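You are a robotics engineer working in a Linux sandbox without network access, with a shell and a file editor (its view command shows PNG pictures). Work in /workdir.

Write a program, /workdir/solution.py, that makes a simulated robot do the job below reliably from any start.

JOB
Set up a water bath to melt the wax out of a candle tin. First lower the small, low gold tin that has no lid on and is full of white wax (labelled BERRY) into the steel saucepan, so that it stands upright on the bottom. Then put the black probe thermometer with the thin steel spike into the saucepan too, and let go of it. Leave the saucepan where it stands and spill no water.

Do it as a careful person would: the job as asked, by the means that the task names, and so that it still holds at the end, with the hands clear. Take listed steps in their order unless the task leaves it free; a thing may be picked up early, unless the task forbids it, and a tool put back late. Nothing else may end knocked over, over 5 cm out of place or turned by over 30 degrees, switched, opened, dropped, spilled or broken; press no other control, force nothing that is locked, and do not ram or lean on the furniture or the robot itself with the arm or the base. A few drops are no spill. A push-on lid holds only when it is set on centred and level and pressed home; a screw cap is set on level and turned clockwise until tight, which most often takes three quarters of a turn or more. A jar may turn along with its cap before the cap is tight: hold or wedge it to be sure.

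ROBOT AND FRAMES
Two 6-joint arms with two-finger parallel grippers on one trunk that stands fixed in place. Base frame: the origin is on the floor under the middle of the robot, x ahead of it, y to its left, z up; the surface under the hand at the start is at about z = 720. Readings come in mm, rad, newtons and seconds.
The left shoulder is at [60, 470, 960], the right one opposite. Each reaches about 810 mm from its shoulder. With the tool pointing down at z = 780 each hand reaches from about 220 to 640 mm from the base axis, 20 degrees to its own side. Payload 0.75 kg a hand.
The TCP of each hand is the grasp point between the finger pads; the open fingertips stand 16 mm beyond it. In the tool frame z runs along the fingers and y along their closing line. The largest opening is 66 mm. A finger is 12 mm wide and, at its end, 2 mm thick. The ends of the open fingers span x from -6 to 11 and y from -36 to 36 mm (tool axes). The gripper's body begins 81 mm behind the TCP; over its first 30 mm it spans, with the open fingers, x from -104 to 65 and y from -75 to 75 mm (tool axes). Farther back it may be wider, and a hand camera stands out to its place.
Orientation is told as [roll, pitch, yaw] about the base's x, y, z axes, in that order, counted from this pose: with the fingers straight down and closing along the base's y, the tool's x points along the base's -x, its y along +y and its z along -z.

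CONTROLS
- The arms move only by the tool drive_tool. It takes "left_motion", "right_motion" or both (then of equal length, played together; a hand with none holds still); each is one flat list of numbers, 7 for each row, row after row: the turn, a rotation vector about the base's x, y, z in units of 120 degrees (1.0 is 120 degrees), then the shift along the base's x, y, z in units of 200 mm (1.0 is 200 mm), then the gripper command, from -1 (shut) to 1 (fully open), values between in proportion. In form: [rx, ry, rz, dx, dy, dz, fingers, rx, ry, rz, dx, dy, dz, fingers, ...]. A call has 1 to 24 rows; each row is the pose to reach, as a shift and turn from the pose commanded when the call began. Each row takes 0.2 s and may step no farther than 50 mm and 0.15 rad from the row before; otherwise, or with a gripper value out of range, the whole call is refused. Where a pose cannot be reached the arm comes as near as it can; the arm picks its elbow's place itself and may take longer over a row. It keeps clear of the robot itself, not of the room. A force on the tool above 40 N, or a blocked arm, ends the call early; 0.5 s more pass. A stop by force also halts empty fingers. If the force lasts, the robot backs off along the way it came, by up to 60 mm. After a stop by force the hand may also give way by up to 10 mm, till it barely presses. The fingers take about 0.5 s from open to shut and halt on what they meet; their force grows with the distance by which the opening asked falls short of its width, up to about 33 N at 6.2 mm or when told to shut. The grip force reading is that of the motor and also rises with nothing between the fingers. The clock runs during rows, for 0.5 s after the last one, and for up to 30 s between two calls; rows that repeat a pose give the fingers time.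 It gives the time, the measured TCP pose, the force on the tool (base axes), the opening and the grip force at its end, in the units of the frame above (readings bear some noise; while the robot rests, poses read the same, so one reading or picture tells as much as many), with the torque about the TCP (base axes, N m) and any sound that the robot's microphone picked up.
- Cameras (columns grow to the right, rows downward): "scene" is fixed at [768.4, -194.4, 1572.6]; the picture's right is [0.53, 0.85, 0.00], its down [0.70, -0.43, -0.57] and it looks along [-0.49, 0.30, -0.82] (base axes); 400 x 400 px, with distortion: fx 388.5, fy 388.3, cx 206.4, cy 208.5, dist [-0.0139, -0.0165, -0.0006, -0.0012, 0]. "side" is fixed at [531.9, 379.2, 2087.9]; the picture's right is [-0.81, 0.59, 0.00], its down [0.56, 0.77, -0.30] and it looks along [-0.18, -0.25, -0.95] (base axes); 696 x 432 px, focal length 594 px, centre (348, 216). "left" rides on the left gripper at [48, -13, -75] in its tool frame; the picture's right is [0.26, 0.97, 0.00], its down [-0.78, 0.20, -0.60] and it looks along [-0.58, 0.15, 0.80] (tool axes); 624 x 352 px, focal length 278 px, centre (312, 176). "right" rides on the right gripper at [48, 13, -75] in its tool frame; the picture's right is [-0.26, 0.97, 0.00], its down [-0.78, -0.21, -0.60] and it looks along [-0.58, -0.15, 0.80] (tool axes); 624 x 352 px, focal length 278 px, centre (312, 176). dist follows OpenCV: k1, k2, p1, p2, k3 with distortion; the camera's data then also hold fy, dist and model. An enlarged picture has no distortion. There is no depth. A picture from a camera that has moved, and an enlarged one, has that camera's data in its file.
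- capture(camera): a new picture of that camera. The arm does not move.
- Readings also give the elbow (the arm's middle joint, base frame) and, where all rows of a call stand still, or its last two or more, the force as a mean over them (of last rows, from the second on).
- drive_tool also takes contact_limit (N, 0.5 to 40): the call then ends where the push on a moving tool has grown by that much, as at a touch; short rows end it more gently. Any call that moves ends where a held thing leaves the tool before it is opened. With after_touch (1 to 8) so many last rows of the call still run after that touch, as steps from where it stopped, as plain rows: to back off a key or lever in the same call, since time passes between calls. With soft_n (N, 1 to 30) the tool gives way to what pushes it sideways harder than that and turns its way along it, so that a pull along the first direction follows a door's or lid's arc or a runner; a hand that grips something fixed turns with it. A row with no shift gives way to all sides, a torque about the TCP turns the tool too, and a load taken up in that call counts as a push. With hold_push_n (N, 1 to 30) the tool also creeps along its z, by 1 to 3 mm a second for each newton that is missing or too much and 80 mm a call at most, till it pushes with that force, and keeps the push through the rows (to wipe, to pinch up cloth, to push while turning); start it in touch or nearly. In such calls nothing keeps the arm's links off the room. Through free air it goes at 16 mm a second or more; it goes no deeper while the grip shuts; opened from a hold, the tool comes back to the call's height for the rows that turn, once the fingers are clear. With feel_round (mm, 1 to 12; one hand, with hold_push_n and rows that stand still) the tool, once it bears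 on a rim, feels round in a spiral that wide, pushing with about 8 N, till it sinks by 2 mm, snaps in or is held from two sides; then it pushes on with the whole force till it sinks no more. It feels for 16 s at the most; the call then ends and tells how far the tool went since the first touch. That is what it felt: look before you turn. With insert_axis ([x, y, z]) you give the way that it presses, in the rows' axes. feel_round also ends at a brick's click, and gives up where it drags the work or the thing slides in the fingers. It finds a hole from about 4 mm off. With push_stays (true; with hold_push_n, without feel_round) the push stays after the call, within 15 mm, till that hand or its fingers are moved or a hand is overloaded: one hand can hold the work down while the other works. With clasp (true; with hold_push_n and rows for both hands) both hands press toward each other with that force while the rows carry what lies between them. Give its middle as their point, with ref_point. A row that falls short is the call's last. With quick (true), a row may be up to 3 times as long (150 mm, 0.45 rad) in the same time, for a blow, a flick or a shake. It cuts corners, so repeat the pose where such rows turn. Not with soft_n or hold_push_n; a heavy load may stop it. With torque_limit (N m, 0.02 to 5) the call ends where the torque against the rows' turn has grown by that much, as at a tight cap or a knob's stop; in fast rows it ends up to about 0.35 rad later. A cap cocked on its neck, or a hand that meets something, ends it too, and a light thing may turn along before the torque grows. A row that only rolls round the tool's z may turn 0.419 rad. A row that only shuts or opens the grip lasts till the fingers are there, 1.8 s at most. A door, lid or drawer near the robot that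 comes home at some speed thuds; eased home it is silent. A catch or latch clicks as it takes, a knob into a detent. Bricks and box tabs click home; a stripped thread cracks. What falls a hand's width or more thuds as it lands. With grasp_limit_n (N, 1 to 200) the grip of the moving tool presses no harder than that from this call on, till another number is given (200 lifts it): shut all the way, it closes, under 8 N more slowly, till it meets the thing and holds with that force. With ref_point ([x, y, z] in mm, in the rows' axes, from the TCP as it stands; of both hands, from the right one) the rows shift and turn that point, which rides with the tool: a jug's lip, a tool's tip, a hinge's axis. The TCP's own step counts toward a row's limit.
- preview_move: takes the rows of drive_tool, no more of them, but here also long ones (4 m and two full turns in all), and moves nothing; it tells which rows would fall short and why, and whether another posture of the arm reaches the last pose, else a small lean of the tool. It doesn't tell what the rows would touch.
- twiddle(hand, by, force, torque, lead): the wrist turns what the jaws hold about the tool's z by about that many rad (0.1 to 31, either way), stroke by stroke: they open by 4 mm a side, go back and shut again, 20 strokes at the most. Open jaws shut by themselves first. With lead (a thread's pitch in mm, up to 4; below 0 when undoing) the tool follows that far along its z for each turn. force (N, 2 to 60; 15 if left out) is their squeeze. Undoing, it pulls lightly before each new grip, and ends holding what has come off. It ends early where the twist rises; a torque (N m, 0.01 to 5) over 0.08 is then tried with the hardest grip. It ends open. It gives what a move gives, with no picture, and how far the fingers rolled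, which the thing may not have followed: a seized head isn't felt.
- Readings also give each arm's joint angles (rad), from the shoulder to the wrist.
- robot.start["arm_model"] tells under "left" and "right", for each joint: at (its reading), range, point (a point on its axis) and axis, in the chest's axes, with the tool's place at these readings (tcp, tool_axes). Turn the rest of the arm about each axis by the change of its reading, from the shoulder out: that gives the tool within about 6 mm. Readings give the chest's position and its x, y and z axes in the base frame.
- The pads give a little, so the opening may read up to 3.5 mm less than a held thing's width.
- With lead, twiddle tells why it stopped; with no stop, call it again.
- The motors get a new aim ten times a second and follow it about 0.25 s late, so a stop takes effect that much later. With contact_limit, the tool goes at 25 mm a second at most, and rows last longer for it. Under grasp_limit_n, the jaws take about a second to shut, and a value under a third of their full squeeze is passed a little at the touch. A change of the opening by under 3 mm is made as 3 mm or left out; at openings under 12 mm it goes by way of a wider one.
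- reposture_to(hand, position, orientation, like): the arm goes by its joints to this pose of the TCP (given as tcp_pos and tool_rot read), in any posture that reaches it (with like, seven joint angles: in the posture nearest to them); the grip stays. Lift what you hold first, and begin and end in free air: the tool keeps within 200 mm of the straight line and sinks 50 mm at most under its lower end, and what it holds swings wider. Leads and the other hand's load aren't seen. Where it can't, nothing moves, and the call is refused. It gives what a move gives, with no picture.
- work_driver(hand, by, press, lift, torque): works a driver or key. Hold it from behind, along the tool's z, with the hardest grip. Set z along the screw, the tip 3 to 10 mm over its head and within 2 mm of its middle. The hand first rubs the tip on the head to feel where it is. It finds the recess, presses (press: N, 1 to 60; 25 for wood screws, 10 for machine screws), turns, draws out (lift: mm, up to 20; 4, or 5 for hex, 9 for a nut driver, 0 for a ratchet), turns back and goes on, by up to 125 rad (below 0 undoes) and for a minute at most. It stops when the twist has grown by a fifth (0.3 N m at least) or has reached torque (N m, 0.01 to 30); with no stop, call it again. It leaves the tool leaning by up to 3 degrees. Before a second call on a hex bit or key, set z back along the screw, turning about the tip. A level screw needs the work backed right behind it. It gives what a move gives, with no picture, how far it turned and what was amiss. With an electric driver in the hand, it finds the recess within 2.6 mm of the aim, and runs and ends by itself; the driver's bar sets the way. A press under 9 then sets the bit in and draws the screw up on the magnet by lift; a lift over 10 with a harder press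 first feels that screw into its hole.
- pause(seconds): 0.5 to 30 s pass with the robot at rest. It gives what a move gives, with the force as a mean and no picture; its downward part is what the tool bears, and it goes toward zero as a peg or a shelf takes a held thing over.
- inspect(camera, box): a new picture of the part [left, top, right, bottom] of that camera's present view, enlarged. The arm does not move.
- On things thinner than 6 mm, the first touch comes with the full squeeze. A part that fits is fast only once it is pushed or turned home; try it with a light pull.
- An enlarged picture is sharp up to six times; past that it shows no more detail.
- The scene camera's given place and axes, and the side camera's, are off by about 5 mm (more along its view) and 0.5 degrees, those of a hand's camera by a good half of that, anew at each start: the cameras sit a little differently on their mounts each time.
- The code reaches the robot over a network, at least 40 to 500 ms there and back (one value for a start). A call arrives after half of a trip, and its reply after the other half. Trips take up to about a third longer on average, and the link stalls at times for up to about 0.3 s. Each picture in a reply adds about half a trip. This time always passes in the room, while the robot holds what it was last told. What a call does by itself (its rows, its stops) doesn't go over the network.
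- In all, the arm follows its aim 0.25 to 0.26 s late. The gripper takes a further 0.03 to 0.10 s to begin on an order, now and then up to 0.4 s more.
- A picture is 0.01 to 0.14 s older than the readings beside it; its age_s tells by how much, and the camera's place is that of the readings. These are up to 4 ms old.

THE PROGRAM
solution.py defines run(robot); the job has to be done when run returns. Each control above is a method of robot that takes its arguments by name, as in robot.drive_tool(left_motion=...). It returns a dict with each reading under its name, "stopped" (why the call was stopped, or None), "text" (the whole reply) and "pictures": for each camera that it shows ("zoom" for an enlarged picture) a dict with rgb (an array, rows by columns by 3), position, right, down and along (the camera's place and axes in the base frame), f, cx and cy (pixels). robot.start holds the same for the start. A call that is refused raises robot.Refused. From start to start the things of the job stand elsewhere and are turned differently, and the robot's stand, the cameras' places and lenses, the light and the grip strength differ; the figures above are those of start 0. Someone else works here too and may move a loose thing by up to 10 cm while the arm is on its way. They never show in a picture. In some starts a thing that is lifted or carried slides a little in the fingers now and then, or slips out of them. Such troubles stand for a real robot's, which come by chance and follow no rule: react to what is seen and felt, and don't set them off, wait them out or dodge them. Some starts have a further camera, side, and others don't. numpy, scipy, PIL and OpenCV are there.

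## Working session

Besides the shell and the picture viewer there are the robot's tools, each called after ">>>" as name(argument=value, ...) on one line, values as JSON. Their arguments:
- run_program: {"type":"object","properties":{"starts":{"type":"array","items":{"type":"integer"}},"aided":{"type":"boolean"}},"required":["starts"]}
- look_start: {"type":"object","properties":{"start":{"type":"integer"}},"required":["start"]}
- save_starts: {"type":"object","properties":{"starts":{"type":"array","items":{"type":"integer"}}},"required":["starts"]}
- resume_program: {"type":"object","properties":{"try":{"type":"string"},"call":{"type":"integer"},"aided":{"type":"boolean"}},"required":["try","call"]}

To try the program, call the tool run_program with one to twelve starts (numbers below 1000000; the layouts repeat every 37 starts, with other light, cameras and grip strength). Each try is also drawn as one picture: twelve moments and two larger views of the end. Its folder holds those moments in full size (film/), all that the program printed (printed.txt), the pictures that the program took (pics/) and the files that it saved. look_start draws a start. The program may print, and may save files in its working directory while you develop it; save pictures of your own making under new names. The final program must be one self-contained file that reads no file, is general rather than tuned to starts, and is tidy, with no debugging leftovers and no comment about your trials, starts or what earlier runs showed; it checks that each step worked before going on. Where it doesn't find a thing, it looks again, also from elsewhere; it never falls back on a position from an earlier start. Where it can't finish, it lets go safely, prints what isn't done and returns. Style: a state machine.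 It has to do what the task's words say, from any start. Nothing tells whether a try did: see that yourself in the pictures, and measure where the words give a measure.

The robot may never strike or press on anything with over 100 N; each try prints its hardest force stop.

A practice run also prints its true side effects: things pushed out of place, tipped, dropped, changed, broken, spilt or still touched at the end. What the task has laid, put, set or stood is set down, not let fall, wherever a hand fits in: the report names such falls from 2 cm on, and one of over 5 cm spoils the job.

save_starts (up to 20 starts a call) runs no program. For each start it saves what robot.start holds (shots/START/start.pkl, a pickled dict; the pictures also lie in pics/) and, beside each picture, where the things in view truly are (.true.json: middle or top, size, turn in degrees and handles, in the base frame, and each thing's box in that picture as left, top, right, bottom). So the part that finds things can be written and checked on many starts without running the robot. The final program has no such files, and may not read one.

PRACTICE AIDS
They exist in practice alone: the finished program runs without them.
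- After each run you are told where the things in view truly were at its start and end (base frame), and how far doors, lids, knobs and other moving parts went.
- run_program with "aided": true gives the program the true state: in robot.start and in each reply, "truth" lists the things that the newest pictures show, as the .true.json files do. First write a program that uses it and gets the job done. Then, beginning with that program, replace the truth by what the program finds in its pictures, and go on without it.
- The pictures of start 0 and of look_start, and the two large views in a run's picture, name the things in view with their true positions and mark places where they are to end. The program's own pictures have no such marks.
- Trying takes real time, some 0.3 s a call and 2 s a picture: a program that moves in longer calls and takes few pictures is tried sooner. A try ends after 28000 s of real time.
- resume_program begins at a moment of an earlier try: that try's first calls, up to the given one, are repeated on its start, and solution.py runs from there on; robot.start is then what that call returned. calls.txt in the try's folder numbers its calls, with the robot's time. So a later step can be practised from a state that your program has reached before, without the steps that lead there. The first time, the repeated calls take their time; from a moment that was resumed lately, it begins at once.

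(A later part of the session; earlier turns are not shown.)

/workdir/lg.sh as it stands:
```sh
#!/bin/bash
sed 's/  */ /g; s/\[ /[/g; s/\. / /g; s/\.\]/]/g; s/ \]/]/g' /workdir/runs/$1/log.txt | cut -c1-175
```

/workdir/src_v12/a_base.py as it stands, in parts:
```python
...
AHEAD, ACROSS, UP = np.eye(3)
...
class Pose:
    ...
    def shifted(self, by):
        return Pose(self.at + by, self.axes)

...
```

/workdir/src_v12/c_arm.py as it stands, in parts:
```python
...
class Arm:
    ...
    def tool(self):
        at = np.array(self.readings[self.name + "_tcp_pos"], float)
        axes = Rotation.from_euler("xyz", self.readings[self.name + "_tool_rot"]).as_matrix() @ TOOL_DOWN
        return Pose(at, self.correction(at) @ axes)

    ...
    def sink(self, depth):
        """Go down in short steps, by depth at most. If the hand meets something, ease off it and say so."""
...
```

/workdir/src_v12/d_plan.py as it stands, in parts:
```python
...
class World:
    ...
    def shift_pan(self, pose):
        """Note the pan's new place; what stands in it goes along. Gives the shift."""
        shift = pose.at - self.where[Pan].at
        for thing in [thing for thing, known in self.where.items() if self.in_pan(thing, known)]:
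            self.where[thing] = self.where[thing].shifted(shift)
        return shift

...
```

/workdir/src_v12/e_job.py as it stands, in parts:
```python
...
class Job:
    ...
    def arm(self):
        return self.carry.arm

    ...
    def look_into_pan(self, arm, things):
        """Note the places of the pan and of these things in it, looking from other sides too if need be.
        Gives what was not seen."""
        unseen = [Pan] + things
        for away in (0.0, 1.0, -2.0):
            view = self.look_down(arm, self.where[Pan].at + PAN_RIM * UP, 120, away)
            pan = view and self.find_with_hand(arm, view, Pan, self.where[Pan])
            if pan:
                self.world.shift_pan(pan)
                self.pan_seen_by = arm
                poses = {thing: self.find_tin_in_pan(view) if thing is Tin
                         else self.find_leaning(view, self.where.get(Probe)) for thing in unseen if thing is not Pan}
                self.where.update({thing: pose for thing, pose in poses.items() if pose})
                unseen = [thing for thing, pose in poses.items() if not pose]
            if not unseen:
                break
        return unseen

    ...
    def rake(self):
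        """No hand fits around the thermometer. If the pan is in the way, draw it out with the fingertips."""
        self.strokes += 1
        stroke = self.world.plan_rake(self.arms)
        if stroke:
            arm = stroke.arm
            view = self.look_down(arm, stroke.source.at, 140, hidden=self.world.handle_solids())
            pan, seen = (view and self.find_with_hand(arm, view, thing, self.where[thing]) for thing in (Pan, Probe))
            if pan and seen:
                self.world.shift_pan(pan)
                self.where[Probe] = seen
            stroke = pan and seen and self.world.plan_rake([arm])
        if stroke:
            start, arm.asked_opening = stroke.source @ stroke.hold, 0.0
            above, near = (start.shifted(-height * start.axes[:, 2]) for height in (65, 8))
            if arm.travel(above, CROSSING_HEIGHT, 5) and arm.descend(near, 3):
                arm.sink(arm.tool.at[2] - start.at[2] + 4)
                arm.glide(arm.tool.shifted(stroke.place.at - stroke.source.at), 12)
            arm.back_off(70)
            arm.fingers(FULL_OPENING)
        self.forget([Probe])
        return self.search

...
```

```bash
cd /workdir && ./lg.sh 043_start183 | head -120; ls runs | tail -3; ls runs/043_start183 | head -30
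```

```text
== survey t167
 fit o005 sauce ok sup 0.74 seen 1.00 [332.9 48.6 720] d [-0.1 -2.4 0] n [0 0] yaw 0
 fit o006 candl NO sup 0.12 seen 1.00 [509.7 326.8 720] d [1.2 4.3 0] n [0 0] yaw 0
 fit o007 candl ok sup 0.82 seen 1.00 [351.5 60.5 720] d [2 0.5 0] n [0 0] yaw 0
 fit o008 therm ok sup 0.74 seen 1.00 [344.1 -61.2 720] d [-1.9 0.8 0] n [0 0] yaw -179
== plan t167
== check_pan t167
 l t174 cmd [-32.3 -422.7 -110.5] [1.3 -0.1 0] got [-33.7 -418.1 -113.8] [1.9 -0.3 0.2] at [265.5 53.1 923.7] F [-8 17 -3] op 66.0 
 fit o010 sauce ok sup 0.82 seen 0.73 [324.7 30.4 721.2] d [-8.2 -18.2 1.2] n [2.7 6.1] yaw 102
 fit o010 candl ok sup 0.93 seen 1.00 [346.6 57.6 730.4] d [0.4 1.2 1.5] n [-1.5 -2.2] yaw -0
== plan t174
== rake t174
 l t177 cmd [34.6 416.9 106.3] [-5.8 -4.1 -0.3] got [35.7 408.9 103] [-7.3 4.2 -0.1] at [301.2 462 1026.7] F [1 0 -9] op 66.0 
 r t181 cmd [-29.1 406.9 -162.2] [2.2 1 0] got [-29.7 397.7 -159.3] [1.6 -0.2 -0.1] at [271.5 -69.9 887.9] F [-7 -13 0] op 66.0 
 r t182 cmd [0.6 9.2 -27.9] [0.6 1.2 0.1] got [-1.1 10.2 -29] [0.4 1.4 -0.1] at [270.4 -59.7 858.9] F [-5 -11 4] op 66.0 
 fit o011 sauce ok sup 0.90 seen 0.40 [335.3 46.3 713] d [1.1 -5.6 -10] n [-2.3 2.3] yaw 102
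 fit o011 therm ok sup 0.53 seen 0.91 [347.1 -61.1 724.6] d [3 0.1 4.6] n [8.4 0.4] yaw -174
 fit o011 therm ok sup 0.66 seen 0.91 [342.2 -60.2 739.9] d [-1.9 1 19.9] n [6 0.3] yaw -174
 fit o011 therm ok sup 0.67 seen 0.91 [343.5 -60.2 739] d [-16.6 1 19] n [4.8 0.5] yaw -174
 r t184 cmd [0 0 26.1] [0 0 0] got [-1.1 -0.7 9.1] [-1.4 0.9 0.2] at [269.3 -60.4 868] F [-1 0 -8] op 0.0 
 r t185 cmd [1.1 0.7 17] [1.4 -0.9 -0.2] got [2 2.2 16] [0.9 -0.7 0.1] at [271.3 -58.2 884] F [2 1 -8] op 0.0 
 r t187 cmd [8.8 -14 1] [14.5 14 -24.1] got [10.3 -9.8 7.2] [14.3 12.7 -24.5] at [281.6 -68 891.2] F [10 13 -4] op 0.0 
 r t188 cmd [-1.5 -4.2 -71.3] [0.5 1.2 0.5] got [-2.7 -2.7 -52.2] [2.4 0.3 -0] at [278.9 -70.7 839] F [1 2 5] op 0.0 
 r t189 cmd [1.2 -1.5 -19.1] [-1.9 0.9 0.6] got [-0.7 -5 -22.6] [-1.8 1.3 0.3] at [278.2 -75.7 816.4] F [-9 -11 3] op 0.0 
 r t190 cmd [1.9 3.5 3.5] [-0.1 -0.4 0.3] got [3.8 2.7 2.4] [-0.1 -0.5 0.2] at [282 -73 818.8] F [-8 -12 3] op 0.0 
 r t191 cmd [-12.9 16.9 -52.5] [-0 0.1 0.1] got [-12.2 15.4 -51.7] [-0.6 0.3 -0.1] at [269.8 -57.6 767.1] F [-7 -10 5] op 0.0 
 r t192 cmd [-0 -0 -3] [0 0 0] got [-0.1 1.3 -3.6] [0 0.1 0] at [269.7 -56.3 763.5] F [-6 -9 6] op 0.0 
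 r t193 cmd [-0 -0 -3] [0 0 0] got [0.2 0.4 -1.9] [0.2 -0.2 -0.1] at [269.9 -55.9 761.6] F [-5 -9 6] op 0.0 
 r t194 cmd [-0 -0 -3] [0 0 0] got [0.1 0.5 -2.3] [0.1 -0 0.1] at [270 -55.4 759.3] F [-2 -6 6] op 0.0 
 r t194 cmd [-0 -0 -3] [0 0 0] got [-0.3 0 -3.1] [0 0 0.1] at [269.7 -55.4 756.2] F [-5 -6 6] op 0.0 
 r t195 cmd [-0 -0 -1.5] [0 0 0] got [0.1 -0.1 -1] [-0 -0 0] at [269.8 -55.5 755.2] F [-4 -6 6] op 0.0 
 r t197 cmd [10.1 -104.5 0] [-0 0 -0] got [6.3 -104.7 -12.4] [-0.9 1.3 0.2] at [276.1 -160.2 742.8] F [8 11 -10] op 0.0 
 r t198 cmd [3.9 5.6 11.9] [1.5 -1 0] got [3.2 4.3 9.3] [1.3 -1 -0] at [279.3 -155.9 752.1] F [3 4 -9] op 0.0 
 r t200 cmd [11.8 -22.6 56.6] [-1.3 1 0] got [11.2 -20.8 58.4] [-0.9 0.7 0.1] at [290.5 -176.7 810.5] F [2 3 -9] op 0.0 
 r t201 cmd [0 0 0] [0 0 0] got [0.9 -2 1.2] [-0.2 0.1 0.2] at [291.4 -178.7 811.7] F [3 1 -8] op 66.0 
== search t201
 r t202 cmd [0 0 73.3] [0 0 0] got [0.5 1.4 68.8] [0.1 0.1 -0.1] at [291.9 -177.3 880.5] F [0 0 -9] op 66.0 
 r t205 cmd [8.2 -292.7 149.5] [-12.6 -15.7 24.2] got [15 -286.5 159.3] [-10 -15.3 24.4] at [306.9 -463.8 1039.8] F [4 0 -8] op 66.0 
== survey t205
 fit o014 therm ok sup 0.74 seen 1.00 [345.6 -61.2 720] d [-0.4 0.8 0] n [0 0] yaw -179
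== plan t205
== rake t205
 r t211 cmd [-33.3 402 -154.8] [-2.4 -0.9 0] got [-36.3 394 -152.6] [-3.2 -2.6 0.4] at [270.6 -69.8 887.2] F [-7 -13 -1] op 66.0 
 r t212 cmd [3 8 -27.2] [0.8 1.6 -0.4] got [0.4 8.8 -26.3] [0.4 1.7 -0.7] at [271 -61 860.9] F [-7 -12 2] op 66.0 
 fit o015 sauce ok sup 0.93 seen 0.40 [335.5 46.3 714.8] d [3.6 -3.4 2] n [-2.6 2.1] yaw 102
 fit o015 therm ok sup 0.57 seen 0.89 [328.4 -58.6 749.9] d [-17.2 2.6 29.9] n [12.4 0.7] yaw -174
 fit o015 therm ok sup 0.64 seen 0.91 [343.3 -60.6 738.4] d [-2.3 0.6 18.4] n [5.6 0.3] yaw -174
 fit o015 therm ok sup 0.78 seen 0.91 [338.4 -60 744.8] d [-21.1 1.2 24.8] n [7.1 0.7] yaw -174
 r t215 cmd [0 0 24.1] [0 0 0] got [-0.8 -0.2 7.2] [-1.2 0.8 0] at [270.2 -61.2 868.1] F [-1 -2 -7] op 0.0 
 r t216 cmd [0.8 0.2 16.9] [1.2 -0.8 -0] got [0.3 -0.2 14.5] [0.6 -0.5 0.1] at [270.5 -61.4 882.6] F [0 1 -10] op 0.0 
 r t217 cmd [6 -10.7 2.4] [14.7 14 -24.5] got [9.8 -7.6 7.6] [14.4 12.6 -24.8] at [280.3 -69 890.2] F [11 14 -3] op 0.0 
 r t218 cmd [-3.8 -3.1 -65.5] [0.7 1.2 0.4] got [-2.1 -0.6 -45.4] [2.4 0.2 0] at [278.2 -69.6 844.8] F [0 1 6] op 0.0 
 r t219 cmd [-1.7 -2.5 -20.1] [-1.7 1 0.4] got [-2.5 -4 -21.4] [-1.7 1.4 0.1] at [275.7 -73.6 823.4] F [-6 -7 4] op 0.0 
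 r t221 cmd [-10.2 17.6 -52.3] [-0.1 -0.4 0.3] got [-11.6 13.6 -55] [-0.4 -0.4 0.2] at [264.1 -60 768.4] F [-6 -10 6] op 0.0 
 r t222 cmd [1.1 4.5 1.1] [0.3 -0 0.1] got [2.2 6.6 1.1] [0.5 -0.3 -0.1] at [266.3 -53.4 769.5] F [-7 -12 5] op 0.0 
 r t222 cmd [-0 -0 -3] [0 0 0] got [-0.9 -0.2 -2.2] [-0.2 0.2 0.1] at [265.4 -53.6 767.3] F [-4 -6 5] op 0.0 
 r t223 cmd [-0 -0 -3] [0 0 0] got [0.2 0.5 -1.9] [0.1 -0 0.1] at [265.6 -53.1 765.4] F [-3 -4 6] op 0.0 
 r t224 cmd [-0 -0 -3] [0 0 0] got [0.3 0.5 -3.2] [0.2 -0.1 -0] at [265.9 -52.6 762.2] F [-2 -4 5] op 0.0 
 r t225 cmd [-0 -0 -2.6] [0 0 0] got [-0.4 -0.3 -2.8] [-0.1 0 0] at [265.5 -52.9 759.4] F [-4 -8 6] op 0.0 
 r t227 cmd [10.3 -104.5 0] [0 0 0] got [6.1 -107 -11.6] [-0.8 1.2 0.1] at [271.6 -159.9 747.8] F [8 9 -10] op 0.0 
 r t228 cmd [3.8 5.5 11.8] [1.5 -1 0] got [4.1 4.3 10.3] [1.5 -1 0.1] at [275.7 -155.6 758.1] F [6 7 -9] op 0.0 
 r t229 cmd [10.6 -23.2 55.5] [-1.5 1 -0.1] got [10.9 -21.9 55.2] [-1.7 1 0] at [286.6 -177.5 813.3] F [-1 0 -10] op 0.0 
 r t231 cmd [0 0 0] [0 0 0] got [0.9 -0.4 1] [0.1 0.1 -0.1] at [287.5 -177.9 814.3] F [0 2 -10] op 65.8 
== search t231
 r t232 cmd [0 0 70.7] [0 0 0] got [1.2 1.9 71.1] [0.1 0.1 -0] at [288.7 -176 885.4] F [0 1 -9] op 65.8 
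 r t235 cmd [11.4 -294 144.6] [-13.1 -15.6 24.1] got [13.5 -288.9 151.3] [-10.7 -14.9 24.2] at [302.2 -464.9 1036.7] F [3 0 -8] op 65.8 
== survey t235
 fit o018 therm ok sup 0.78 seen 1.00 [344.7 -61.1 720] d [-1.3 0.9 0] n [0 0] yaw -179
== plan t235
== rake t235
 r t240 cmd [-29.5 403.4 -151.7] [-2.2 -1.2 0] got [-27.1 398 -150.1] [-2.8 -2.7 0.5] at [275.1 -66.9 886.6] F [-7 -14 0] op 65.8 
 r t241 cmd [-2.4 5.4 -26.6] [0.7 1.5 -0.5] got [-1.7 6.5 -21] [0.6 0.9 -0.6] at [273.4 -60.4 865.6] F [1 2 5] op 65.8 
 fit o019 sauce ok sup 0.93 seen 0.38 [336.2 45.7 714.9] d [4.6 -3.8 0.2] n [-2.7 2.2] yaw 102
 fit o019 therm NO sup 0.45 seen 0.86 [335.9 -62.7 736.3] d [-8.8 -1.5 16.3] n [5.4 0.3] yaw -175
 fit o019 therm ok sup 0.67 seen 0.93 [356.7 -63.2 712.7] d [12.1 -2.1 -7.3] n [6.9 0.4] yaw -175
 fit o019 therm ok sup 0.66 seen 0.93 [347.1 -61.6 727] d [-11.6 1.6 7] n [10.4 1.1] yaw -174
 r t244 cmd [0 0 19.4] [0 0 0] got [-2 -2.3 3.2] [-1.3 0.9 -0.1] at [271.4 -62.7 868.8] F [-4 -5 -6] op 0.0 
 r t245 cmd [2 2.3 16.2] [1.3 -0.9 0.1] got [1.1 2.2 7.6] [0.3 -0.2 0.1] at [272.5 -60.5 876.4] F [1 1 -9] op 0.0 
 r t247 cmd [9.3 -19.4 8.6] [20.2 5.8 -24.6] got [8.3 -16.7 17.3] [20 4.6 -24.7] at [280.8 -77.2 893.7] F [8 14 -3] op 0.0 
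 r t248 cmd [1 -2.7 -100.7] [0.5 1.1 0.3] got [1.3 0.3 -82.7] [2.5 -0.2 0] at [282.1 -76.9 811] F [1 3 6] op 0.0 
 r t249 cmd [-0.3 -3 -18] [-2 1.3 0.3] got [-2.3 -6.4 -21.8] [-2.1 1.8 -0.2] at [279.8 -83.3 789.2] F [-8 -9 4] op 0.0 
 r t250 cmd [2 3.4 3.8] [0.1 -0.4 0.5] got [3.2 3.6 2] [0.1 -0.4 0.5] at [283 -79.7 791.2] F [-8 -10 4] op 0.0 
 r t251 cmd [-3.1 19.3 -51.8] [0 -0.1 -0] got [-2 17.6 -50.8] [-0.3 0.3 -0.2] at [281 -62.1 740.4] F [-5 -10 7] op 0.0 
 r t252 cmd [-0 -0 -3] [0 0 0] got [0.4 0.9 -2.6] [-0 0 -0] at [281.4 -61.2 737.8] F [-6 -8 8] op 0.0 
 r t253 cmd [-0 -0 -3] [0 0 0] got [0 0.3 -2.2] [0.1 -0 -0] at [281.4 -60.9 735.6] F [-5 -7 8] op 0.0 
 r t254 cmd [-0 -0 -3] [0 0 0] got [-0.1 0.9 -2] [0.2 -0 0.1] at [281.3 -60 733.6] F [-6 -8 10] op 0.0 
 r t254 cmd [-0 -0 -3] [0 0 0] got [-0.3 1.9 -0.6] [0.3 -0.2 0] at [281 -58.1 733] F [-6 -8 12] op 0.0 
 r t255 cmd [0 0 2.2] [0 0 0] got [0 0.2 -0.1] [0 -0 0] at [281 -57.9 732.9] F [-5 -5 7] op 0.0 
 r t258 cmd [10 -104.5 0] [0 -0 -0] got [11 -97.5 1.6] [0.5 -0.2 0.5] at [292 -155.4 734.5] F [5 11 4] op 0.0 
 r t258 cmd [4.2 5.7 12.3] [1.4 -1.1 0] got [0.5 -2 0] [-0 -0.1 0.1] at [292.5 -157.4 734.5] F [5 8 -7] op 0.0 
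 r t260 cmd [1.8 -22.7 65.5] [0 0.1 -0.1] got [4.2 -23.7 65.5] [-0.1 0 -0.3] at [296.7 -181.1 800] F [8 9 -9] op 0.0 
 r t262 cmd [0 0 0] [0 0 0] got [-1.4 -1.9 0] [-0.2 0.2 0] at [295.3 -183 800] F [5 7 -9] op 65.6 
== search t262
 r t263 cmd [0 0 85] [0 0 0] got [1.6 2 81.2] [-0.2 0.2 -0.2] at [296.9 -181 881.2] F [1 0 -9] op 65.6 
 r t265 cmd [3.2 -289 148.8] [-19.4 -6.3 24.3] got [6.3 -284 151.5] [-16.9 -5.7 24.7] at [303.2 -465 1032.7] F [2 0 -8] op 65.6 
== survey t265
 fit o022 therm ok sup 0.77 seen 1.00 [357.6 -156 720] d [-2.4 -2 0] n [0 0] yaw -169
== plan t265
== view_pan t265 right thermometer cost 9.0 src [357.6 -156 720] hold [1.7 -0.9 20.4] [5 -7 0.3] place [279.7 91.8 790.3] -60 skew [0 0 0]
 r t272 cmd [-46.5 495.5 -118.2] [6.6 -5.9 -0.2] got [-50.5 491.2 -112.4] [5.7 -7.1 -0.3] at [252.7 26.2 920.3] F [-5 -17 -2] op 65.6 
 r t272 cmd [4 4.3 -5.8] [0.8 1.2 0.2] got [2.7 4.3 -5.5] [0.3 0.7 0.4] at [255.4 30.5 914.8] F [-6 -17 -1] op 65.6 
 fit o023 sauce ok sup 0.89 seen 0.76 [348.7 47.7 723.4] d [16.5 -1.3 8.7] n [-3.2 2] yaw 102
 fit o023 candl ok sup 0.89 seen 1.00 [353.8 62.7 722.1] d [2.5 0.7 -3.1] n [-2.6 -0.2] yaw -0
== plan t272 right thermometer cost 9.0 src [357.6 -156 720] hold [1.7 -0.9 20.4] [5 -7 0.3] place [279.7 91.8 790.3] -60 skew [3.7 -0.7 0]
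== approach t272 right thermometer cost 7.8 src [357.6 -156 720] hold [1.7 -0.9 20.4] [5 -7 0.3] place [277.1 86.9 795.5] -45 skew [3.7 -0.7 0]
 r t278 cmd [96.6 -120.3 -21.1] [-10.7 -1.8 134.8] got [97.2 -119.7 -19] [-2.8 -5.3 134.6] at [352.6 -89.2 895.8] F [-11 -14 -1] op 49.6 
 r t280 cmd [39.5 -49.2 -8.7] [-2.3 8.9 54.7] got [40.6 -48.2 -9.4] [0.8 6.4 55.2] at [393.2 -137.4 886.4] F [-13 -14 -1] op 49.6 
 r t281 cmd [-1.7 -1.6 -40.3] [1.8 -0.3 0.4] got [-0.1 -1.8 -37.4] [1.9 -0.8 0.3] at [393.1 -139.2 849] F [1 3 5] op 49.6 
 fit o024 therm ok sup 0.81 seen 1.00 [362.7 -161.9 716] d [5.1 -5.9 -4] n [0 0] yaw -164
 r t283 cmd [-26.3 -14.7 -48.3] [-0.3 0.7 5.8] got [-24.3 -17.2 -49.1] [0.2 0.8 5.5] at [368.8 -156.4 799.9] F [4 3 4] op 49.6 
 fit o025 therm ok sup 0.52 seen 1.00 [359.5 -160 715.2] d [-3.2 1.9 -0.8] n [2.6 0.8] yaw -163
 fit o025 therm ok sup 0.81 seen 1.00 [358 -160.4 713.2] d [-4.7 1.5 -2.9] n [3.2 1] yaw -163
 r t285 cmd [-9.3 0.3 -34.7] [-0.3 -0.3 1] got [-7.9 1.7 -32.2] [-0.2 -0.5 1.5] at [360.9 -154.7 767.7] F [2 2 6] op 49.6 
 fit o026 therm ok sup 0.50 seen 1.00 [360.1 -159.1 716.4] d [1.6 1.2 3.2] n [2.8 0.9] yaw -163
 fit o026 therm ok sup 0.71 seen 1.00 [358.1 -159.7 714.7] d [-0.4 0.5 1.5] n [0.8 0.2] yaw -163
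 fit o026 therm ok sup 0.72 seen 1.00 [360.1 -159.1 716.3] d [1.6 -0.8 3.2] n [2.8 0.9] yaw -163
 r t288 cmd [-3.8 -3.7 -24.8] [-0 0.2 -0.4] got [-5.4 -3.6 -24.4] [-0.3 0.3 -0.4] at [355.5 -158.3 743.3] F [2 3 5] op 49.6 
 r t289 cmd [-0 -0 -3] [0 0 0] got [-1.2 -0.5 -3.9] [-0.1 0.2 0] at [354.3 -158.8 739.4] F [-4 -5 8] op 49.6 
 r t289 cmd [-0 -0 -3] [0 0 0] got [0 0.1 -0.1] [-0 0 0] at [354.3 -158.7 739.3] F [-6 -7 13] op 49.3 
 r t290 cmd [0 0 4.1] [0 0 0] got [0 0.1 0] [0 -0 0.1] at [354.3 -158.6 739.3] F [-5 -6 8] op 49.1 
041_start206
042_start183
043_start183
calls.txt
film
film.png
log.txt
o001.jpg
o002.jpg
o003.jpg
o004.jpg
o005.jpg
o006.jpg
o007.jpg
o008.jpg
o009.jpg
o010.jpg
o011.jpg
o012.jpg
o013.jpg
o014.jpg
o015.jpg
o016.jpg
o017.jpg
o018.jpg
o019.jpg
o020.jpg
o021.jpg
o022.jpg
o023.jpg
o024.jpg
o025.jpg
o026.jpg
```

```bash
cd /workdir && cat src/a_base.py src/c_arm.py src/d_plan.py
```

```text
"""Water bath: stand the open candle tin in the saucepan, then lay the thermometer in beside it.

The fixed cameras find the things roughly; each hand then steers by its own camera.
A thing that no single arm can take to the pan is passed on by way of a free place on the table.
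Lengths are in mm, angles in rad.
"""
from dataclasses import dataclass, replace
from functools import partial
from itertools import product

import cv2
import numpy as np
from scipy.spatial.transform import Rotation

TABLE = 720.0
AHEAD, ACROSS, UP = np.eye(3)
TOOL_DOWN = np.diag([-1.0, 1.0, -1.0])
DEG = np.pi / 180

FULL_OPENING = 66.0
FINGERTIP = 16.8                 # beyond the TCP
PAD = 3.0                        # the pads' middle, along the tool's x

PAN_OUTER, PAN_LIP, PAN_INNER = 96.3, 87.0, 83.0         # radii
PAN_RIM, PAN_FLOOR = 87.0, 6.0                           # heights
HANDLE_END = 241.0
TIN_RADIUS, TIN_HEIGHT, WAX_LEVEL = 29.0, 35.0, 21.8
PROBE_LENGTH, PROBE_BODY, PROBE_AXIS = 193.0, 84.0, 8.5
PROBE_GRIP = 40.0                # from its rear end: between the buttons, which the pads must not press


def unit(v):
    return v / np.linalg.norm(v, axis=-1, keepdims=True)


def turn(vector):
    return Rotation.from_rotvec(vector).as_matrix()


def turn_of(axes):
    return Rotation.from_matrix(axes).as_rotvec()


def yawed(angle):
    return turn(np.multiply.outer(np.ravel(angle), UP)).reshape(np.shape(angle) + (3, 3))


def bearing(v):
    return np.arctan2(v[..., 1], v[..., 0])


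def wrap(angle):
    return (angle + np.pi) % (2 * np.pi) - np.pi


def combinations(*choices):
    return [grid.ravel().astype(float) for grid in np.meshgrid(*choices, indexing="ij")]


def circle(radius, height, count):
    a = np.arange(count) * 2 * np.pi / count
    return np.stack([radius * np.cos(a), radius * np.sin(a), np.full(count, float(height))], -1)


def drum(radius, height):
    return np.vstack([circle(radius, 0, 24), circle(radius, height, 24)])


def segment_distance(points, a, b):
    t = np.clip((points - a) @ (b - a) / ((b - a) @ (b - a)), 0, 1)
    return np.linalg.norm(points - a - t[..., None] * (b - a), axis=-1)


@dataclass
class Pose:
    """A frame. A thing's frame lies in the middle of its underside (the thermometer's under its
    grip), with x along the spike or the pan's handle. Arrays of frames can be chained and indexed."""
    at: np.ndarray
    axes: np.ndarray

    def __matmul__(self, other):
        return Pose(self.at + (self.axes @ other.at[..., None])[..., 0], self.axes @ other.axes)

    def __getitem__(self, index):
        return Pose(self.at[index], self.axes[index])

    @staticmethod
    def stack(poses):
        return Pose(np.array([p.at for p in poses]), np.array([p.axes for p in poses]))

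    def inverse(self):
        return Pose(-self.at @ self.axes, self.axes.T)

    def points(self, local):
        local = np.asarray(local, float)
        if self.at.ndim > 1:
            return self.at[..., None, :] + local @ np.swapaxes(self.axes, -1, -2)
        return self.at + local @ self.axes.T

    def local(self, points):
        return (points - self.at) @ self.axes

    def shifted(self, by):
        return Pose(self.at + by, self.axes)

    def raised_to(self, height):
        return self.shifted(max(height - self.at[2], 0) * UP)

    @property
    def yaw(self):
        return float(bearing(self.axes[:, 0]))


# ---------------------------------------------------------------- arms

UPPER_ARM, FOREARM, WRIST_TO_TCP = 305.9, 300.0, 200.0
CROSSING_HEIGHT = TABLE + 165    # of the TCP, clear of the pan and the stand
HEADINGS = np.arange(24) * 15 * DEG
MOST_FRICTION = 7.0              # N, of the upward force that is read without any touch
SHOULDER_PLAY = 1.8 * DEG        # how far the joint's aim turns back before the joint follows
NEVER = 1e6                      # the cost of what cannot be done


def beyond(value, easy, limit):
    """A cost that is 0 up to easy, grows to 1 at limit, and forbids what lies past it."""
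    share = np.maximum((value - easy) / (limit - easy), 0)
    return np.where(share > 1, NEVER, share ** 2)


def lean_and_yaw(axes):
    """Split a tool's orientation into a turn about the vertical and then a lean (rotation vector)."""
    across = np.cross(-UP, axes[:, 2])
    lean = across / np.sinc(np.arccos(np.clip(-axes[2, 2], -1, 1)) / np.pi)
    return lean, bearing((turn(-lean) @ axes @ TOOL_DOWN)[:, 0])


class Arm:
    """One arm. Its readings are corrected by skew, the tilt between the hand as read and as it truly
    is, which is learnt from upright things in its camera and turns with the arm's first joint."""

    def __init__(self, robot, name, readings):
        self.robot, self.name, self.readings = robot, name, readings
        self.shoulder = np.add(readings["chest position"], readings["arm_model"][name]["point"][1])
        self.skew, self.skew_doubt = np.zeros(3), 3.5 * DEG
        self.asked_opening = FULL_OPENING
        self.sinking_force = 0.0         # what the joints' friction reads as while the hand comes down freely
        self.stops = 0                   # by force; the slip of a load leaves the fingers shut and is not counted
        self.rest = Pose(self.shoulder + [240, 0, 70], TOOL_DOWN)
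        self.mount, self.calibrated = None, False
        self.calibrate(readings["pictures"][name])

    @property
    def opening(self):
        return self.readings[self.name + "_opening"]

    @property
    def upward_force(self):
        return self.readings[self.name + "_force"][2]

    @property
    def tool(self):
        at = np.array(self.readings[self.name + "_tcp_pos"], float)
        axes = Rotation.from_euler("xyz", self.readings[self.name + "_tool_rot"]).as_matrix() @ TOOL_DOWN
        return Pose(at, self.correction(at) @ axes)

    def correction(self, at):
        return yawed(bearing(at - self.shoulder)) @ turn(self.skew) @ yawed(-bearing(at - self.shoulder))

    def as_read(self, tool):
        return Pose(tool.at, np.swapaxes(self.correction(tool.at), -1, -2) @ tool.axes)

    def calibrate(self, picture):
        nominal = self.as_read(self.tool).inverse() @ camera_of(picture)
        mount = true_mount(picture, nominal, self.opening)
        self.mount, self.calibrated = mount or nominal, mount is not None

    def look(self, hidden=()):
        reply = self.robot.capture(camera=self.name)
        self.readings.update(reply)
        picture, tool = reply["pictures"][self.name], self.tool
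        if not self.calibrated and self.opening > FULL_OPENING - 2:
            self.calibrate(picture)
        fingers = [tool.points(solid) for solid in finger_solids(self.opening)]
        return View(picture, tool @ self.mount, fingers + list(hidden))

    def learn_tilt(self, seen, error):
        """Put the tilt error (a rotation vector) of a thing that stands level down to the hand."""
        at = self.tool.at
        self.skew = self.skew - yawed(-bearing(at - self.shoulder)) @ error
        self.skew_doubt = max(0.7 * self.skew_doubt, 1.5 * DEG)
        return Pose(at + turn(-error) @ (seen.at - at), turn(-error) @ seen.axes)

    def solids(self):
        """Rough outlines of the links and the hand, to blank them out of the fixed cameras' pictures."""
        tool, elbow = self.tool, np.array(self.readings[self.name + "_elbow"], float)
        wrist, ball = tool.points([0, 0, -WRIST_TO_TCP]), 55 * np.vstack([np.eye(3), -np.eye(3)])
        body = list(product((-104, 65), (-75, 75), (-81, -130))) + [(0, 0, -WRIST_TO_TCP)]
        return [np.vstack([self.shoulder + ball, elbow + ball]), np.vstack([elbow + ball, wrist + ball]),
                tool.points(body)] + [tool.points(solid) for solid in finger_solids(self.opening)]

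    def strain(self, tools):
        """The cost of the arm's posture for each of these tool poses, by how near its limits it comes."""
        axes = self.as_read(tools).axes
        along = axes[..., 2]
        wrist = tools.at - WRIST_TO_TCP * along - self.shoulder
        span = np.linalg.norm(wrist, axis=-1)
        hinge = unit(np.cross(UP, wrist))
        bend = np.arccos(np.clip((UPPER_ARM ** 2 + span ** 2 - FOREARM ** 2) / (2 * UPPER_ARM * span), -1, 1))
        rise = np.arcsin(wrist[..., 2] / span) + bend
        elbow = UPPER_ARM * (np.cos(rise)[..., None] * np.cross(hinge, UP) + np.sin(rise)[..., None] * UP)
        forearm = unit(wrist - elbow)
        wrist_hinge = unit(np.cross(forearm, along))
        pitch, roll, spin = (np.arccos(np.clip(np.sum(a * b, -1), -1, 1)) for a, b in
                             ((forearm, along), (hinge, wrist_hinge), (wrist_hinge, axes[..., 1])))
        return (6 * beyond(span, 535, 598) + beyond(-rise, -16 * DEG, -9.2 * DEG) + beyond(-pitch, -0.7, -0.3)
                + beyond(roll, 0.4, 1.2) + beyond(spin, 1.2, 2.8))

    def vantage(self, target, distance, yaw):
        """An easy pose, with about this yaw, that has target in the clear between the fingers, or None."""
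        outward = unit(np.cross(target - self.shoulder, UP))
        ways = list(product((0, 10, 20, 30), HEADINGS))
        axes = np.array([turn(lean * DEG * outward) @ yawed(yaw + away) @ TOOL_DOWN for lean, away in ways])
        tools = Pose(target - axes @ [-0.3 * distance - 30, 0, distance], axes)
        costs = self.strain(tools) + [(lean / 15) ** 2 + 2 * wrap(away) ** 2 for lean, away in ways]
        return tools[costs.argmin()] if costs.min() < NEVER / 10 else None

    def drive(self, shifts, turns):
        grip, height = 2 * self.asked_opening / FULL_OPENING - 1, self.tool.at[2]
        rows = np.hstack([np.divide(turns, 120 * DEG), np.divide(shifts, 200), np.full((len(shifts), 1), grip)])
        reply = self.robot.drive_tool(**{self.name + "_motion": rows.ravel().tolist()})
        self.readings.update(reply)
        if self.tool.at[2] < height - 12:
            self.sinking_force = min(self.upward_force, MOST_FRICTION)
        self.stops += reply["stopped"] is not None and self.opening > 5
        return reply["stopped"] is None

    def fingers(self, opening):
        self.asked_opening = opening
        return self.drive(np.zeros((3, 3)), np.zeros((3, 3)))

    def nudge(self, shift):
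        return self.drive([shift], [np.zeros(3)])

    def path(self, start, goal, step):
        """Poses from start to goal, at most step apart, turning the way that the wrist allows."""
        ends = []
        for pose in (start, goal):
            lean, yaw = lean_and_yaw(pose.axes)
            azimuth = bearing(pose.at - self.shoulder)
            ends.append(np.concatenate([pose.at, lean, [azimuth + wrap(yaw - azimuth)]]))
        way = ends[1] - ends[0]
        count = int(max(np.linalg.norm(way[:3]) / step, (np.linalg.norm(way[3:6]) + abs(way[6])) / 0.12)) + 1
        rows = np.linspace(ends[0], ends[1], count + 1)
        return Pose(rows[:, :3], turn(rows[:, 3:6]) @ yawed(rows[:, 6]) @ TOOL_DOWN)

    def glide(self, goal, step):
        """Ask for the move from the present pose to goal."""
        path = self.path(self.as_read(self.tool), self.as_read(goal), step)
        for first in range(0, len(path.at) - 1, 22):
            rows = path[first + 1:first + 23]
            if not self.drive(rows.at - path.at[first], turn_of(rows.axes @ path.axes[first].T)):
                return False
        return True

    def miss(self, goal):
        """How far the tool is from goal, in place and in angle."""
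        tool = self.tool
        return np.linalg.norm(goal.at - tool.at), np.linalg.norm(turn_of(goal.axes @ tool.axes.T))

    def move(self, goal, within=10.0, step=35.0):
        """Go to goal; the soft joints fall short, so ask again for what is left. False if it was stopped."""
        for _ in range(3 if within > 5 else 7):
            shift, angle = self.miss(goal)
            if shift < within and angle < (1.2 + 0.4 * within) * DEG:
                break
            if not self.glide(goal, step):
                return False
        return True

    def descend(self, goal, within):
        """Come down to goal; False if the hand meets something on the way.
        Its height matters little, so the joints are spared from turning back for it."""
        for _ in range(6):
            if not self.glide(goal, 12) or self.upward_force > MOST_FRICTION + 4:
                return False
            along = goal.axes[:, 2]
            short = (goal.at - self.tool.at) @ along
            if -8 < short < 3:
                goal = goal.shifted(-short * along)
            shift, angle = self.miss(goal)
            if shift < within and angle < 2 * DEG:
                break
        return True

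    def sink(self, depth):
        """Go down in short steps, by depth at most. If the hand meets something, ease off it and say so."""
        floor = self.tool.at[2] - depth
        for _ in range(int(depth / 3) + 8):
            height = self.tool.at[2]
            if height < floor + 0.8:
                break
            if not self.nudge(-np.clip(height - floor, 1.5, 3) * UP):
                return True
            push = self.upward_force - self.sinking_force
            if push > 4 and height - self.tool.at[2] < 1.2:
                self.nudge(min(push / 2, 6) * UP)
                return True
        return False

    def travel(self, goal, height, within=10.0):
        """Rise to height, cross over to goal and come down on it. False if it was stopped."""
        return (self.move(self.tool.raised_to(height)) and self.move(goal.raised_to(height), max(within, 15))
                and self.move(goal, within))

    def back_off(self, distance):
        """Withdraw along the fingers. The shoulder's play is taken up first, or the hand would swing inward."""
        tool = self.tool
        swing = SHOULDER_PLAY * unit(np.cross(tool.at - self.shoulder, UP))
        self.drive([np.cross(swing, tool.at - self.shoulder)], [swing])
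        self.move(tool.shifted(-distance * tool.axes[:, 2]), step=15)

    def park(self):
        """Go to the side, out of the way of the other arm and of the cameras. False if already there."""
        if self.miss(self.rest)[0] < 40:
            return False
        self.travel(self.rest, CROSSING_HEIGHT, 30)
        return True


# ---------------------------------------------------------------- planning

STAND_FRONT, STAND_UNDERSIDE, STAND_TOP = 178.0, 772.0, 835.0
MAP_MIDDLE, MAP_HALF, MAP_STEP = np.array([420.0, 0.0, TABLE]), 420.0, 4.0
RELAY_COST = 3.0
CLEAR_OF_PAN = 175.0             # from its axis: there the hand fits around the thermometer, however it lies
RAKE_GAP, RAKE_STROKE = 20.0, 105.0
WIDE_OPENING = {Tin: FULL_OPENING, Probe: 50.0}
NARROW_OPENING = {Tin: FULL_OPENING, Probe: 29.0}


def approach_opening(thing, pose):
    return WIDE_OPENING[thing] - 14 * thing.is_aloft(pose)


def hand_points(opening):
    """Points on the outside of the fingers, the camera and the gripper's body, in the tool frame."""
    points = [(x, sign * (opening / 2 + y), z) for sign in (1, -1) for z, xs, y in (
< truncated lines 348-391 >
...:
        ways = product((0, 180), (-35, -25, -14, -7, 0, 7, 14, 21), (0, -5, 5, -10, 10, -15, 15))
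        grip, depth = np.array([0, 0, PROBE_AXIS]), 6.5
    tips, poses, costs = hand_points(WIDE_OPENING[thing]), [], []
    for yaw, pitch, roll in ways:
        axes = Rotation.from_euler("zxy", [yaw, roll, -pitch], degrees=True).as_matrix() @ TOOL_DOWN
        pose = Pose(grip - axes @ [PAD, 0, FINGERTIP - depth], axes)
        poses.append(pose.shifted(max(0.0, -pose.points(tips)[:, 2].min()) * UP))
        costs.append((pitch / 10) ** 2 + (roll / 5) ** 2 if thing is Tin
                     else ((pitch - 9) / 14) ** 2 + (roll / 7) ** 2 + 2 * (yaw != 0))
    return Pose.stack(poses), np.array(costs)


def rakes(side):
    """Poses of the shut hand, its tips on one side (1 or -1) of the thermometer's spike, leaning over it."""
    along, lean, slant, yaw = combinations((100, 120, 140), (20 * DEG, 30 * DEG), (-0.5, 0, 0.5), HEADINGS[::2])
    axes = turn(side * lean[:, None] * (yawed(slant) @ AHEAD)) @ yawed(yaw) @ TOOL_DOWN
    tips = np.outer(along - PROBE_GRIP, AHEAD) + [0, side * RAKE_GAP, 4]
    return Pose(tips - axes @ [PAD, 0, FINGERTIP], axes), (along - 100) / 30 + (lean / DEG / 30) ** 2


class World:
    """Where the things were last seen, and which parts of the table are bare."""

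    def __init__(self):
        self.where = {}
        self.room = None
        self.setbacks = []               # arms, and grips at which they did not get a thing

    def map_table(self, views):
        """How far each place is from the table's edge and from clutter; the job's things are kept apart."""
        bare = cluttered = False
        for view in views:
            for thing, pose in self.where.items():
                for solid in thing.solids(12.0):
                    view.hide(pose.points(solid))
            _, channels = view.from_above(MAP_MIDDLE, MAP_HALF, MAP_STEP)
            roughness = cv2.morphologyEx(np.nan_to_num(channels), cv2.MORPH_GRADIENT, np.ones((5, 5))).max(-1)
            glare = (channels @ LIGHT > 0) & (roughness < 0.16)
            wood = glare | ((foreign(channels) < 0) & (np.abs(channels @ GOLD) < 0.1))
            bare, cluttered = bare | wood, cluttered | (np.isfinite(channels).all(-1) & ~wood)
        _, parts, sizes, _ = cv2.connectedComponentsWithStats(cv2.erode(bare.astype(np.uint8), None))
        top = (parts > 0) & (sizes[parts, cv2.CC_STAT_AREA] > 0.3 * sizes[1:, cv2.CC_STAT_AREA].max(initial=0))
        table = np.zeros(bare.shape, np.uint8)
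        if top.any():
            cv2.fillConvexPoly(table, cv2.convexHull(cv2.findNonZero(top.astype(np.uint8))), 1)
        self.room = MAP_STEP * cv2.distanceTransform(table & (bare | ~cluttered), cv2.DIST_L2, 5)

    def room_at(self, points):
        cells = np.clip((points[..., :2] - MAP_MIDDLE[:2] + MAP_HALF) / MAP_STEP, 0, len(self.room) - 1)
        cells = np.round(cells).astype(int)
        return self.room[cells[..., 0], cells[..., 1]]

    def from_pan(self, point):
        return np.linalg.norm((point - self.where[Pan].at)[..., :2], axis=-1)

    def in_pan(self, thing, pose):
        if thing is not Probe:
            return self.from_pan(pose.at) < PAN_OUTER
        foot = min(pose.points([Probe.REAR, Probe.TIP]), key=lambda end: end[2])
        return Probe.is_aloft(pose) and self.from_pan(foot) < PAN_OUTER

    def shift_pan(self, pose):
        """Note the pan's new place; what stands in it goes along. Gives the shift."""
        shift = pose.at - self.where[Pan].at
        for thing in [thing for thing, known in self.where.items() if self.in_pan(thing, known)]:
            self.where[thing] = self.where[thing].shifted(shift)
        return shift

    def handle_solids(self):
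        """The pan's handle, to blank it out of a view of what lies under it."""
        return [self.where[Pan].points(Pan.handle(3.0))] if Pan in self.where else []

    def handle_line(self):
        return self.where[Pan].points([[PAN_OUTER + 15, 0, 75], [HANDLE_END - 15, 0, 82]])

    def from_overhangs(self, points, underside=-np.inf):
        """How far points are from the pan's handle, taken down to the table, and the stand, down to underside."""
        pan, height, handle = self.where[Pan], points[..., 2], self.handle_line()[:, :2]
        return np.minimum(np.max([points[..., 0] - STAND_FRONT, height - STAND_TOP, underside - height], 0),
                          np.maximum(segment_distance(points[..., :2], *handle) - 18, height - pan.at[2] - PAN_RIM))

    def clearance(self, points, carried, underside=-np.inf):
        """How far points are from the overhangs, and from the pan and the other thing, taken down to the table."""
        pan = self.where[Pan]
        flat, height = points[..., :2], points[..., 2] - pan.at[2]
        wall = np.abs(self.from_pan(points) - (PAN_OUTER + PAN_INNER) / 2)
        gaps = [self.from_overhangs(points, underside),
                np.maximum(wall - (PAN_OUTER - PAN_INNER) / 2, height - PAN_RIM)]
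        if carried is not Tin and Tin in self.where:
            tin = self.where[Tin].at
            gaps.append(np.maximum(np.linalg.norm(flat - tin[:2], axis=-1) - TIN_RADIUS,
                                   points[..., 2] - tin[2] - TIN_HEIGHT))
        if carried is not Probe and Probe in self.where:
            ends = self.where[Probe].points([Probe.REAR, Probe.TIP])[:, :2]
            gaps.append(np.maximum(segment_distance(flat, *ends) - 8, height - 2 * PROBE_AXIS))
        return np.min(gaps, 0)

    def straddles_pan(self, points):
        """For each set of points, whether the pan's wall runs between them."""
        low, inside = points[..., 2] < self.where[Pan].at[2] + PAN_RIM, self.from_pan(points) < PAN_LIP
        return (low & inside).any(-1) & (low & ~inside).any(-1)

    def hand_cost(self, arm, tools, thing, opening):
        """The cost of each tool pose for the arm's posture, there and above, and for its clearance."""
        cost = arm.strain(tools) + 0.3 * arm.strain(tools.shifted(70 * UP))
        open_ = cost < NEVER / 10
        points = tools[open_].points(hand_points(opening))
        gap = self.clearance(points, thing, STAND_UNDERSIDE).min(-1)
        cost[open_] += 4 * beyond(-gap, -20, -2) + NEVER * self.straddles_pan(points)
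        return cost

    def way_out(self, arm, thing, hold):
        """The least level shift after which nothing overhangs the hand's load."""
        load = arm.tool.points(hold.local(body_points(thing)))
        if self.from_overhangs(load).min() > 12:
            return np.zeros(3)
        shifts = np.pad(square_grid(90, 10).reshape(-1, 2), ((0, 0), (0, 1)))
        tools, loads = Pose(arm.tool.at + shifts, np.tile(arm.tool.axes, (len(shifts), 1, 1))), load + shifts[:, None]
        gap = np.minimum(self.clearance(loads, thing), self.room_at(loads) + 10).min(-1)
        costs = np.linalg.norm(shifts, axis=1) + 8 * np.maximum(20 - gap, 0) + 5 * arm.strain(tools)
        return shifts[costs.argmin()]

    def crossing_height(self, arm, goal, thing, hold):
        """The lowest height at which the hand and its load get to goal well clear of everything."""
        load = hold.local(body_points(thing))
        for height in np.arange(TABLE + 60, CROSSING_HEIGHT, 15):
            path = arm.path(arm.tool.raised_to(height), goal.raised_to(height), 12)
            points = path.points(np.vstack([load, hand_points(arm.opening)]))
            gap = min(self.clearance(points, thing).min(), points[..., 2].min() - TABLE - 10)
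            if gap > 18 and self.room_at(path.points(load)).min() > 10:
                return height
        return CROSSING_HEIGHT

    def places_in_pan(self, thing):
        """Poses in which the thing may rest in the pan, with their costs."""
        pan = self.where[Pan]
        if thing is Tin:
            off, side, yaw = combinations((12, 18, 24), HEADINGS[::2], HEADINGS)
            spots = pan.at + off[:, None] * (yawed(side) @ AHEAD) + PAN_FLOOR * UP
            return Pose(spots, yawed(yaw)), (24 - off) / 8
        offset, heading, spare = combinations(np.arange(-28, 29, 4), HEADINGS, (9, 5))
        poses = leaning_poses(pan, offset, heading, half_chord(PAN_LIP, offset) + half_chord(PAN_INNER - spare, offset))
        line = poses.points(np.linspace(Probe.REAR, Probe.TIP, 40))[..., :2]
        off, to_tin = (np.linalg.norm(line - other.at[:2], axis=-1).min(-1) for other in (pan, self.where[Tin]))
        to_handle = np.linalg.norm(line[:, 0] - pan.points(PAN_OUTER * AHEAD)[:2], axis=-1)
        return poses, ((off / 32) ** 2 + (9 - spare) / 2.5 + 2 * beyond(TIN_RADIUS - to_tin, -18, -5)
                       + beyond(-to_handle, -60, -30))

    def places_on_table(self, thing, arms):
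        """Free places that all these arms come near: poses by place and heading, with their costs."""
        spots = np.pad(square_grid(260, 20).reshape(-1, 2), ((0, 0), (0, 1))) + MAP_MIDDLE
        near = np.max([np.linalg.norm((spots - arm.shoulder)[:, :2], axis=1) for arm in arms], 0) < 645
        beside_pan = np.linalg.norm((spots - self.where[Pan].at)[:, :2], axis=1) > PAN_OUTER
        spots = spots[near & beside_pan & (self.room_at(spots) > 20)]
        shape = (len(spots), len(HEADINGS))
        poses = Pose(np.broadcast_to(spots[:, None], shape + (3,)), np.broadcast_to(yawed(HEADINGS), shape + (3, 3)))
        points = poses.points(body_points(thing))
        gap = np.minimum(self.room_at(points), self.clearance(points, thing)).min(-1)
        return poses, 3 * beyond(-gap, -55, -12)

    def blindness(self, arm, tools, target):
        """From 0 to 1, how much the pan's handle hides target from a hand that comes down to these poses."""
        sight = np.linspace(tools.points([arm.mount.at, arm.mount.at - [0, 0, 65]]), target, 16)
        return np.clip((40 - segment_distance(sight, *self.handle_line()).min(0)) / 25, 0, 1).mean(-1)

    def count_setbacks(self, arm, tools):
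        """For each tool pose, how often this arm has failed with much the same one."""
        return sum((np.linalg.norm(tools.at - grip.at, axis=-1) < 30) & (np.sum(tools.axes * grip.axes, (-2, -1)) > 2.7)
                   for who, grip in self.setbacks if who is arm)

    def pick_costs(self, arm, thing, ways):
        """For each hold, the cheapest frame of the thing (the round tin has many) to take it by, and its cost.
        The arm errs most along its reach, so the fingers, which barely span the tin, had better close across it."""
        seen = self.where[thing]
        poses = Pose.stack([Pose(seen.at, yawed(yaw)) for yaw in HEADINGS] if thing is Tin else [seen])
        tools, opening = poses[:, None] @ ways, approach_opening(thing, seen)
        beside = np.array([[PAD, sign * (opening / 2 + 14), FINGERTIP] for sign in (1, -1)])
        crowding = np.clip(1 - self.room_at(tools.points(beside)) / 12, 0, 1).sum(-1)
        costs = self.hand_cost(arm, tools, thing, opening) + 0.7 * crowding
        costs += 5 * self.blindness(arm, tools, seen.at + thing.middle * UP) + self.count_setbacks(arm, tools) ** 2 / 2
        if thing is Tin:
            costs += np.cos(bearing(tools.axes[..., 1]) - bearing(seen.at - arm.shoulder)) ** 2
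        return poses[costs.argmin(0)], costs.min(0)

    def place_costs(self, arm, thing, places, costs, ways):
        """The cost of setting the thing down, for each place and each hold."""
        total = np.full(costs.shape + (len(ways.at),), NEVER)
        fit = costs < NEVER / 10
        total[fit] = costs[fit][:, None] + self.hand_cost(arm, places[fit][:, None] @ ways, thing,
                                                          NARROW_OPENING[thing])
        return total

    def best_place_in_pan(self, arm, thing, hold):
        """The best place for a thing that is in the hand, sparing needless turns; None if there is none."""
        places, costs = self.places_in_pan(thing)
        turning = np.linalg.norm(turn_of(places.axes @ hold.axes @ arm.tool.axes.T), axis=-1)
        total = self.place_costs(arm, thing, places, costs + 0.2 * turning, Pose.stack([hold]))[:, 0]
        return places[total.argmin()] if total.min() < NEVER / 10 else None

    def plan(self, thing, arms):
        """The next carry: into the pan, or to a place on the table from which it can be taken there."""
        ways, way_costs = holds(thing)
        in_pan, in_pan_costs = self.places_in_pan(thing)
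        picks = {arm: self.pick_costs(arm, thing, ways) for arm in arms}
        finish = {arm: self.place_costs(arm, thing, in_pan, in_pan_costs, ways) + way_costs for arm in arms}
        options = []
        for arm in arms:
            total = finish[arm] + picks[arm][1]
            place, way = np.unravel_index(total.argmin(), total.shape)
            options.append(Carry(total.min(), arm, picks[arm][0][way], ways[way], in_pan[place], True))
        if all(option.cost > RELAY_COST for option in options):
            spots, spot_costs = self.places_on_table(thing, arms)
            if spot_costs.size:
                there = {arm: self.place_costs(arm, thing, spots, spot_costs / 2, ways) for arm in arms}
                onward = np.min([(there[arm] + finish[arm].min(0)).min(-1) for arm in arms], 0)
                if thing is Tin:
                    onward = onward.min(1, keepdims=True)
                for arm in arms:
                    total = there[arm] + onward[..., None] + picks[arm][1] + way_costs + RELAY_COST
                    spot, heading, way = np.unravel_index(total.argmin(), total.shape)
                    options.append(Carry(total.min(), arm, picks[arm][0][way], ways[way], spots[spot, heading], False))
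        return cheapest(options)

    def plan_rake(self, arms):
        """For a thermometer that lies too near the pan to be taken: a stroke that draws its spike outward."""
        seen = self.where[Probe]
        if Probe.is_aloft(seen) or self.from_pan(seen.at) > CLEAR_OF_PAN:
            return None
        side = np.copysign(1, seen.local(self.where[Pan].at)[1])
        (ways, way_costs), swept = rakes(side), seen.shifted(-side * RAKE_STROKE * seen.axes[:, 1])
        way_costs += beyond(-self.room_at((swept @ ways).at), -25, -4)
        options = []
        for arm in arms:
            total = way_costs + sum(self.hand_cost(arm, pose @ ways, Probe, 0.0) for pose in (seen, swept))
            options.append(Carry(total.min(), arm, seen, ways[total.argmin()], swept, False))
        return cheapest(options)


def cheapest(carries):
    return min((carry for carry in carries if carry.cost < NEVER / 10), key=lambda carry: carry.cost, default=None)


@dataclass
class Carry:
    cost: float
    arm: Arm
    source: Pose                 # the thing where it is taken
    hold: Pose                   # the tool in the thing's frame
    place: Pose                  # the thing where it is set down
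    into_pan: bool
    tries: int = 0
    may_press: bool = False      # it is seen to have no buttons underneath
```

```bash
cd /workdir && python3 - <<'E'
p='src/e_job.py'
s=open(p).read()
a="""                self.world.shift_pan(pan)
                self.where[Probe] = seen
            stroke = pan"""
b="""                self.world.shift_pan(pan)
                self.where[Probe] = seen.shifted((pan.at[2] - seen.at[2]) * UP)      # both are on the table
            stroke = pan"""
assert s.count(a)==1
s=s.replace(a,b)
a="arm.sink(arm.tool.at[2] - start.at[2] + 4)"
assert s.count(a)==1
s=s.replace(a,"arm.sink(arm.tool.at[2] - start.at[2] + 10)")
open(p,'w').write(s)
E
./mk.sh
```

```text
1707 solution.py
```

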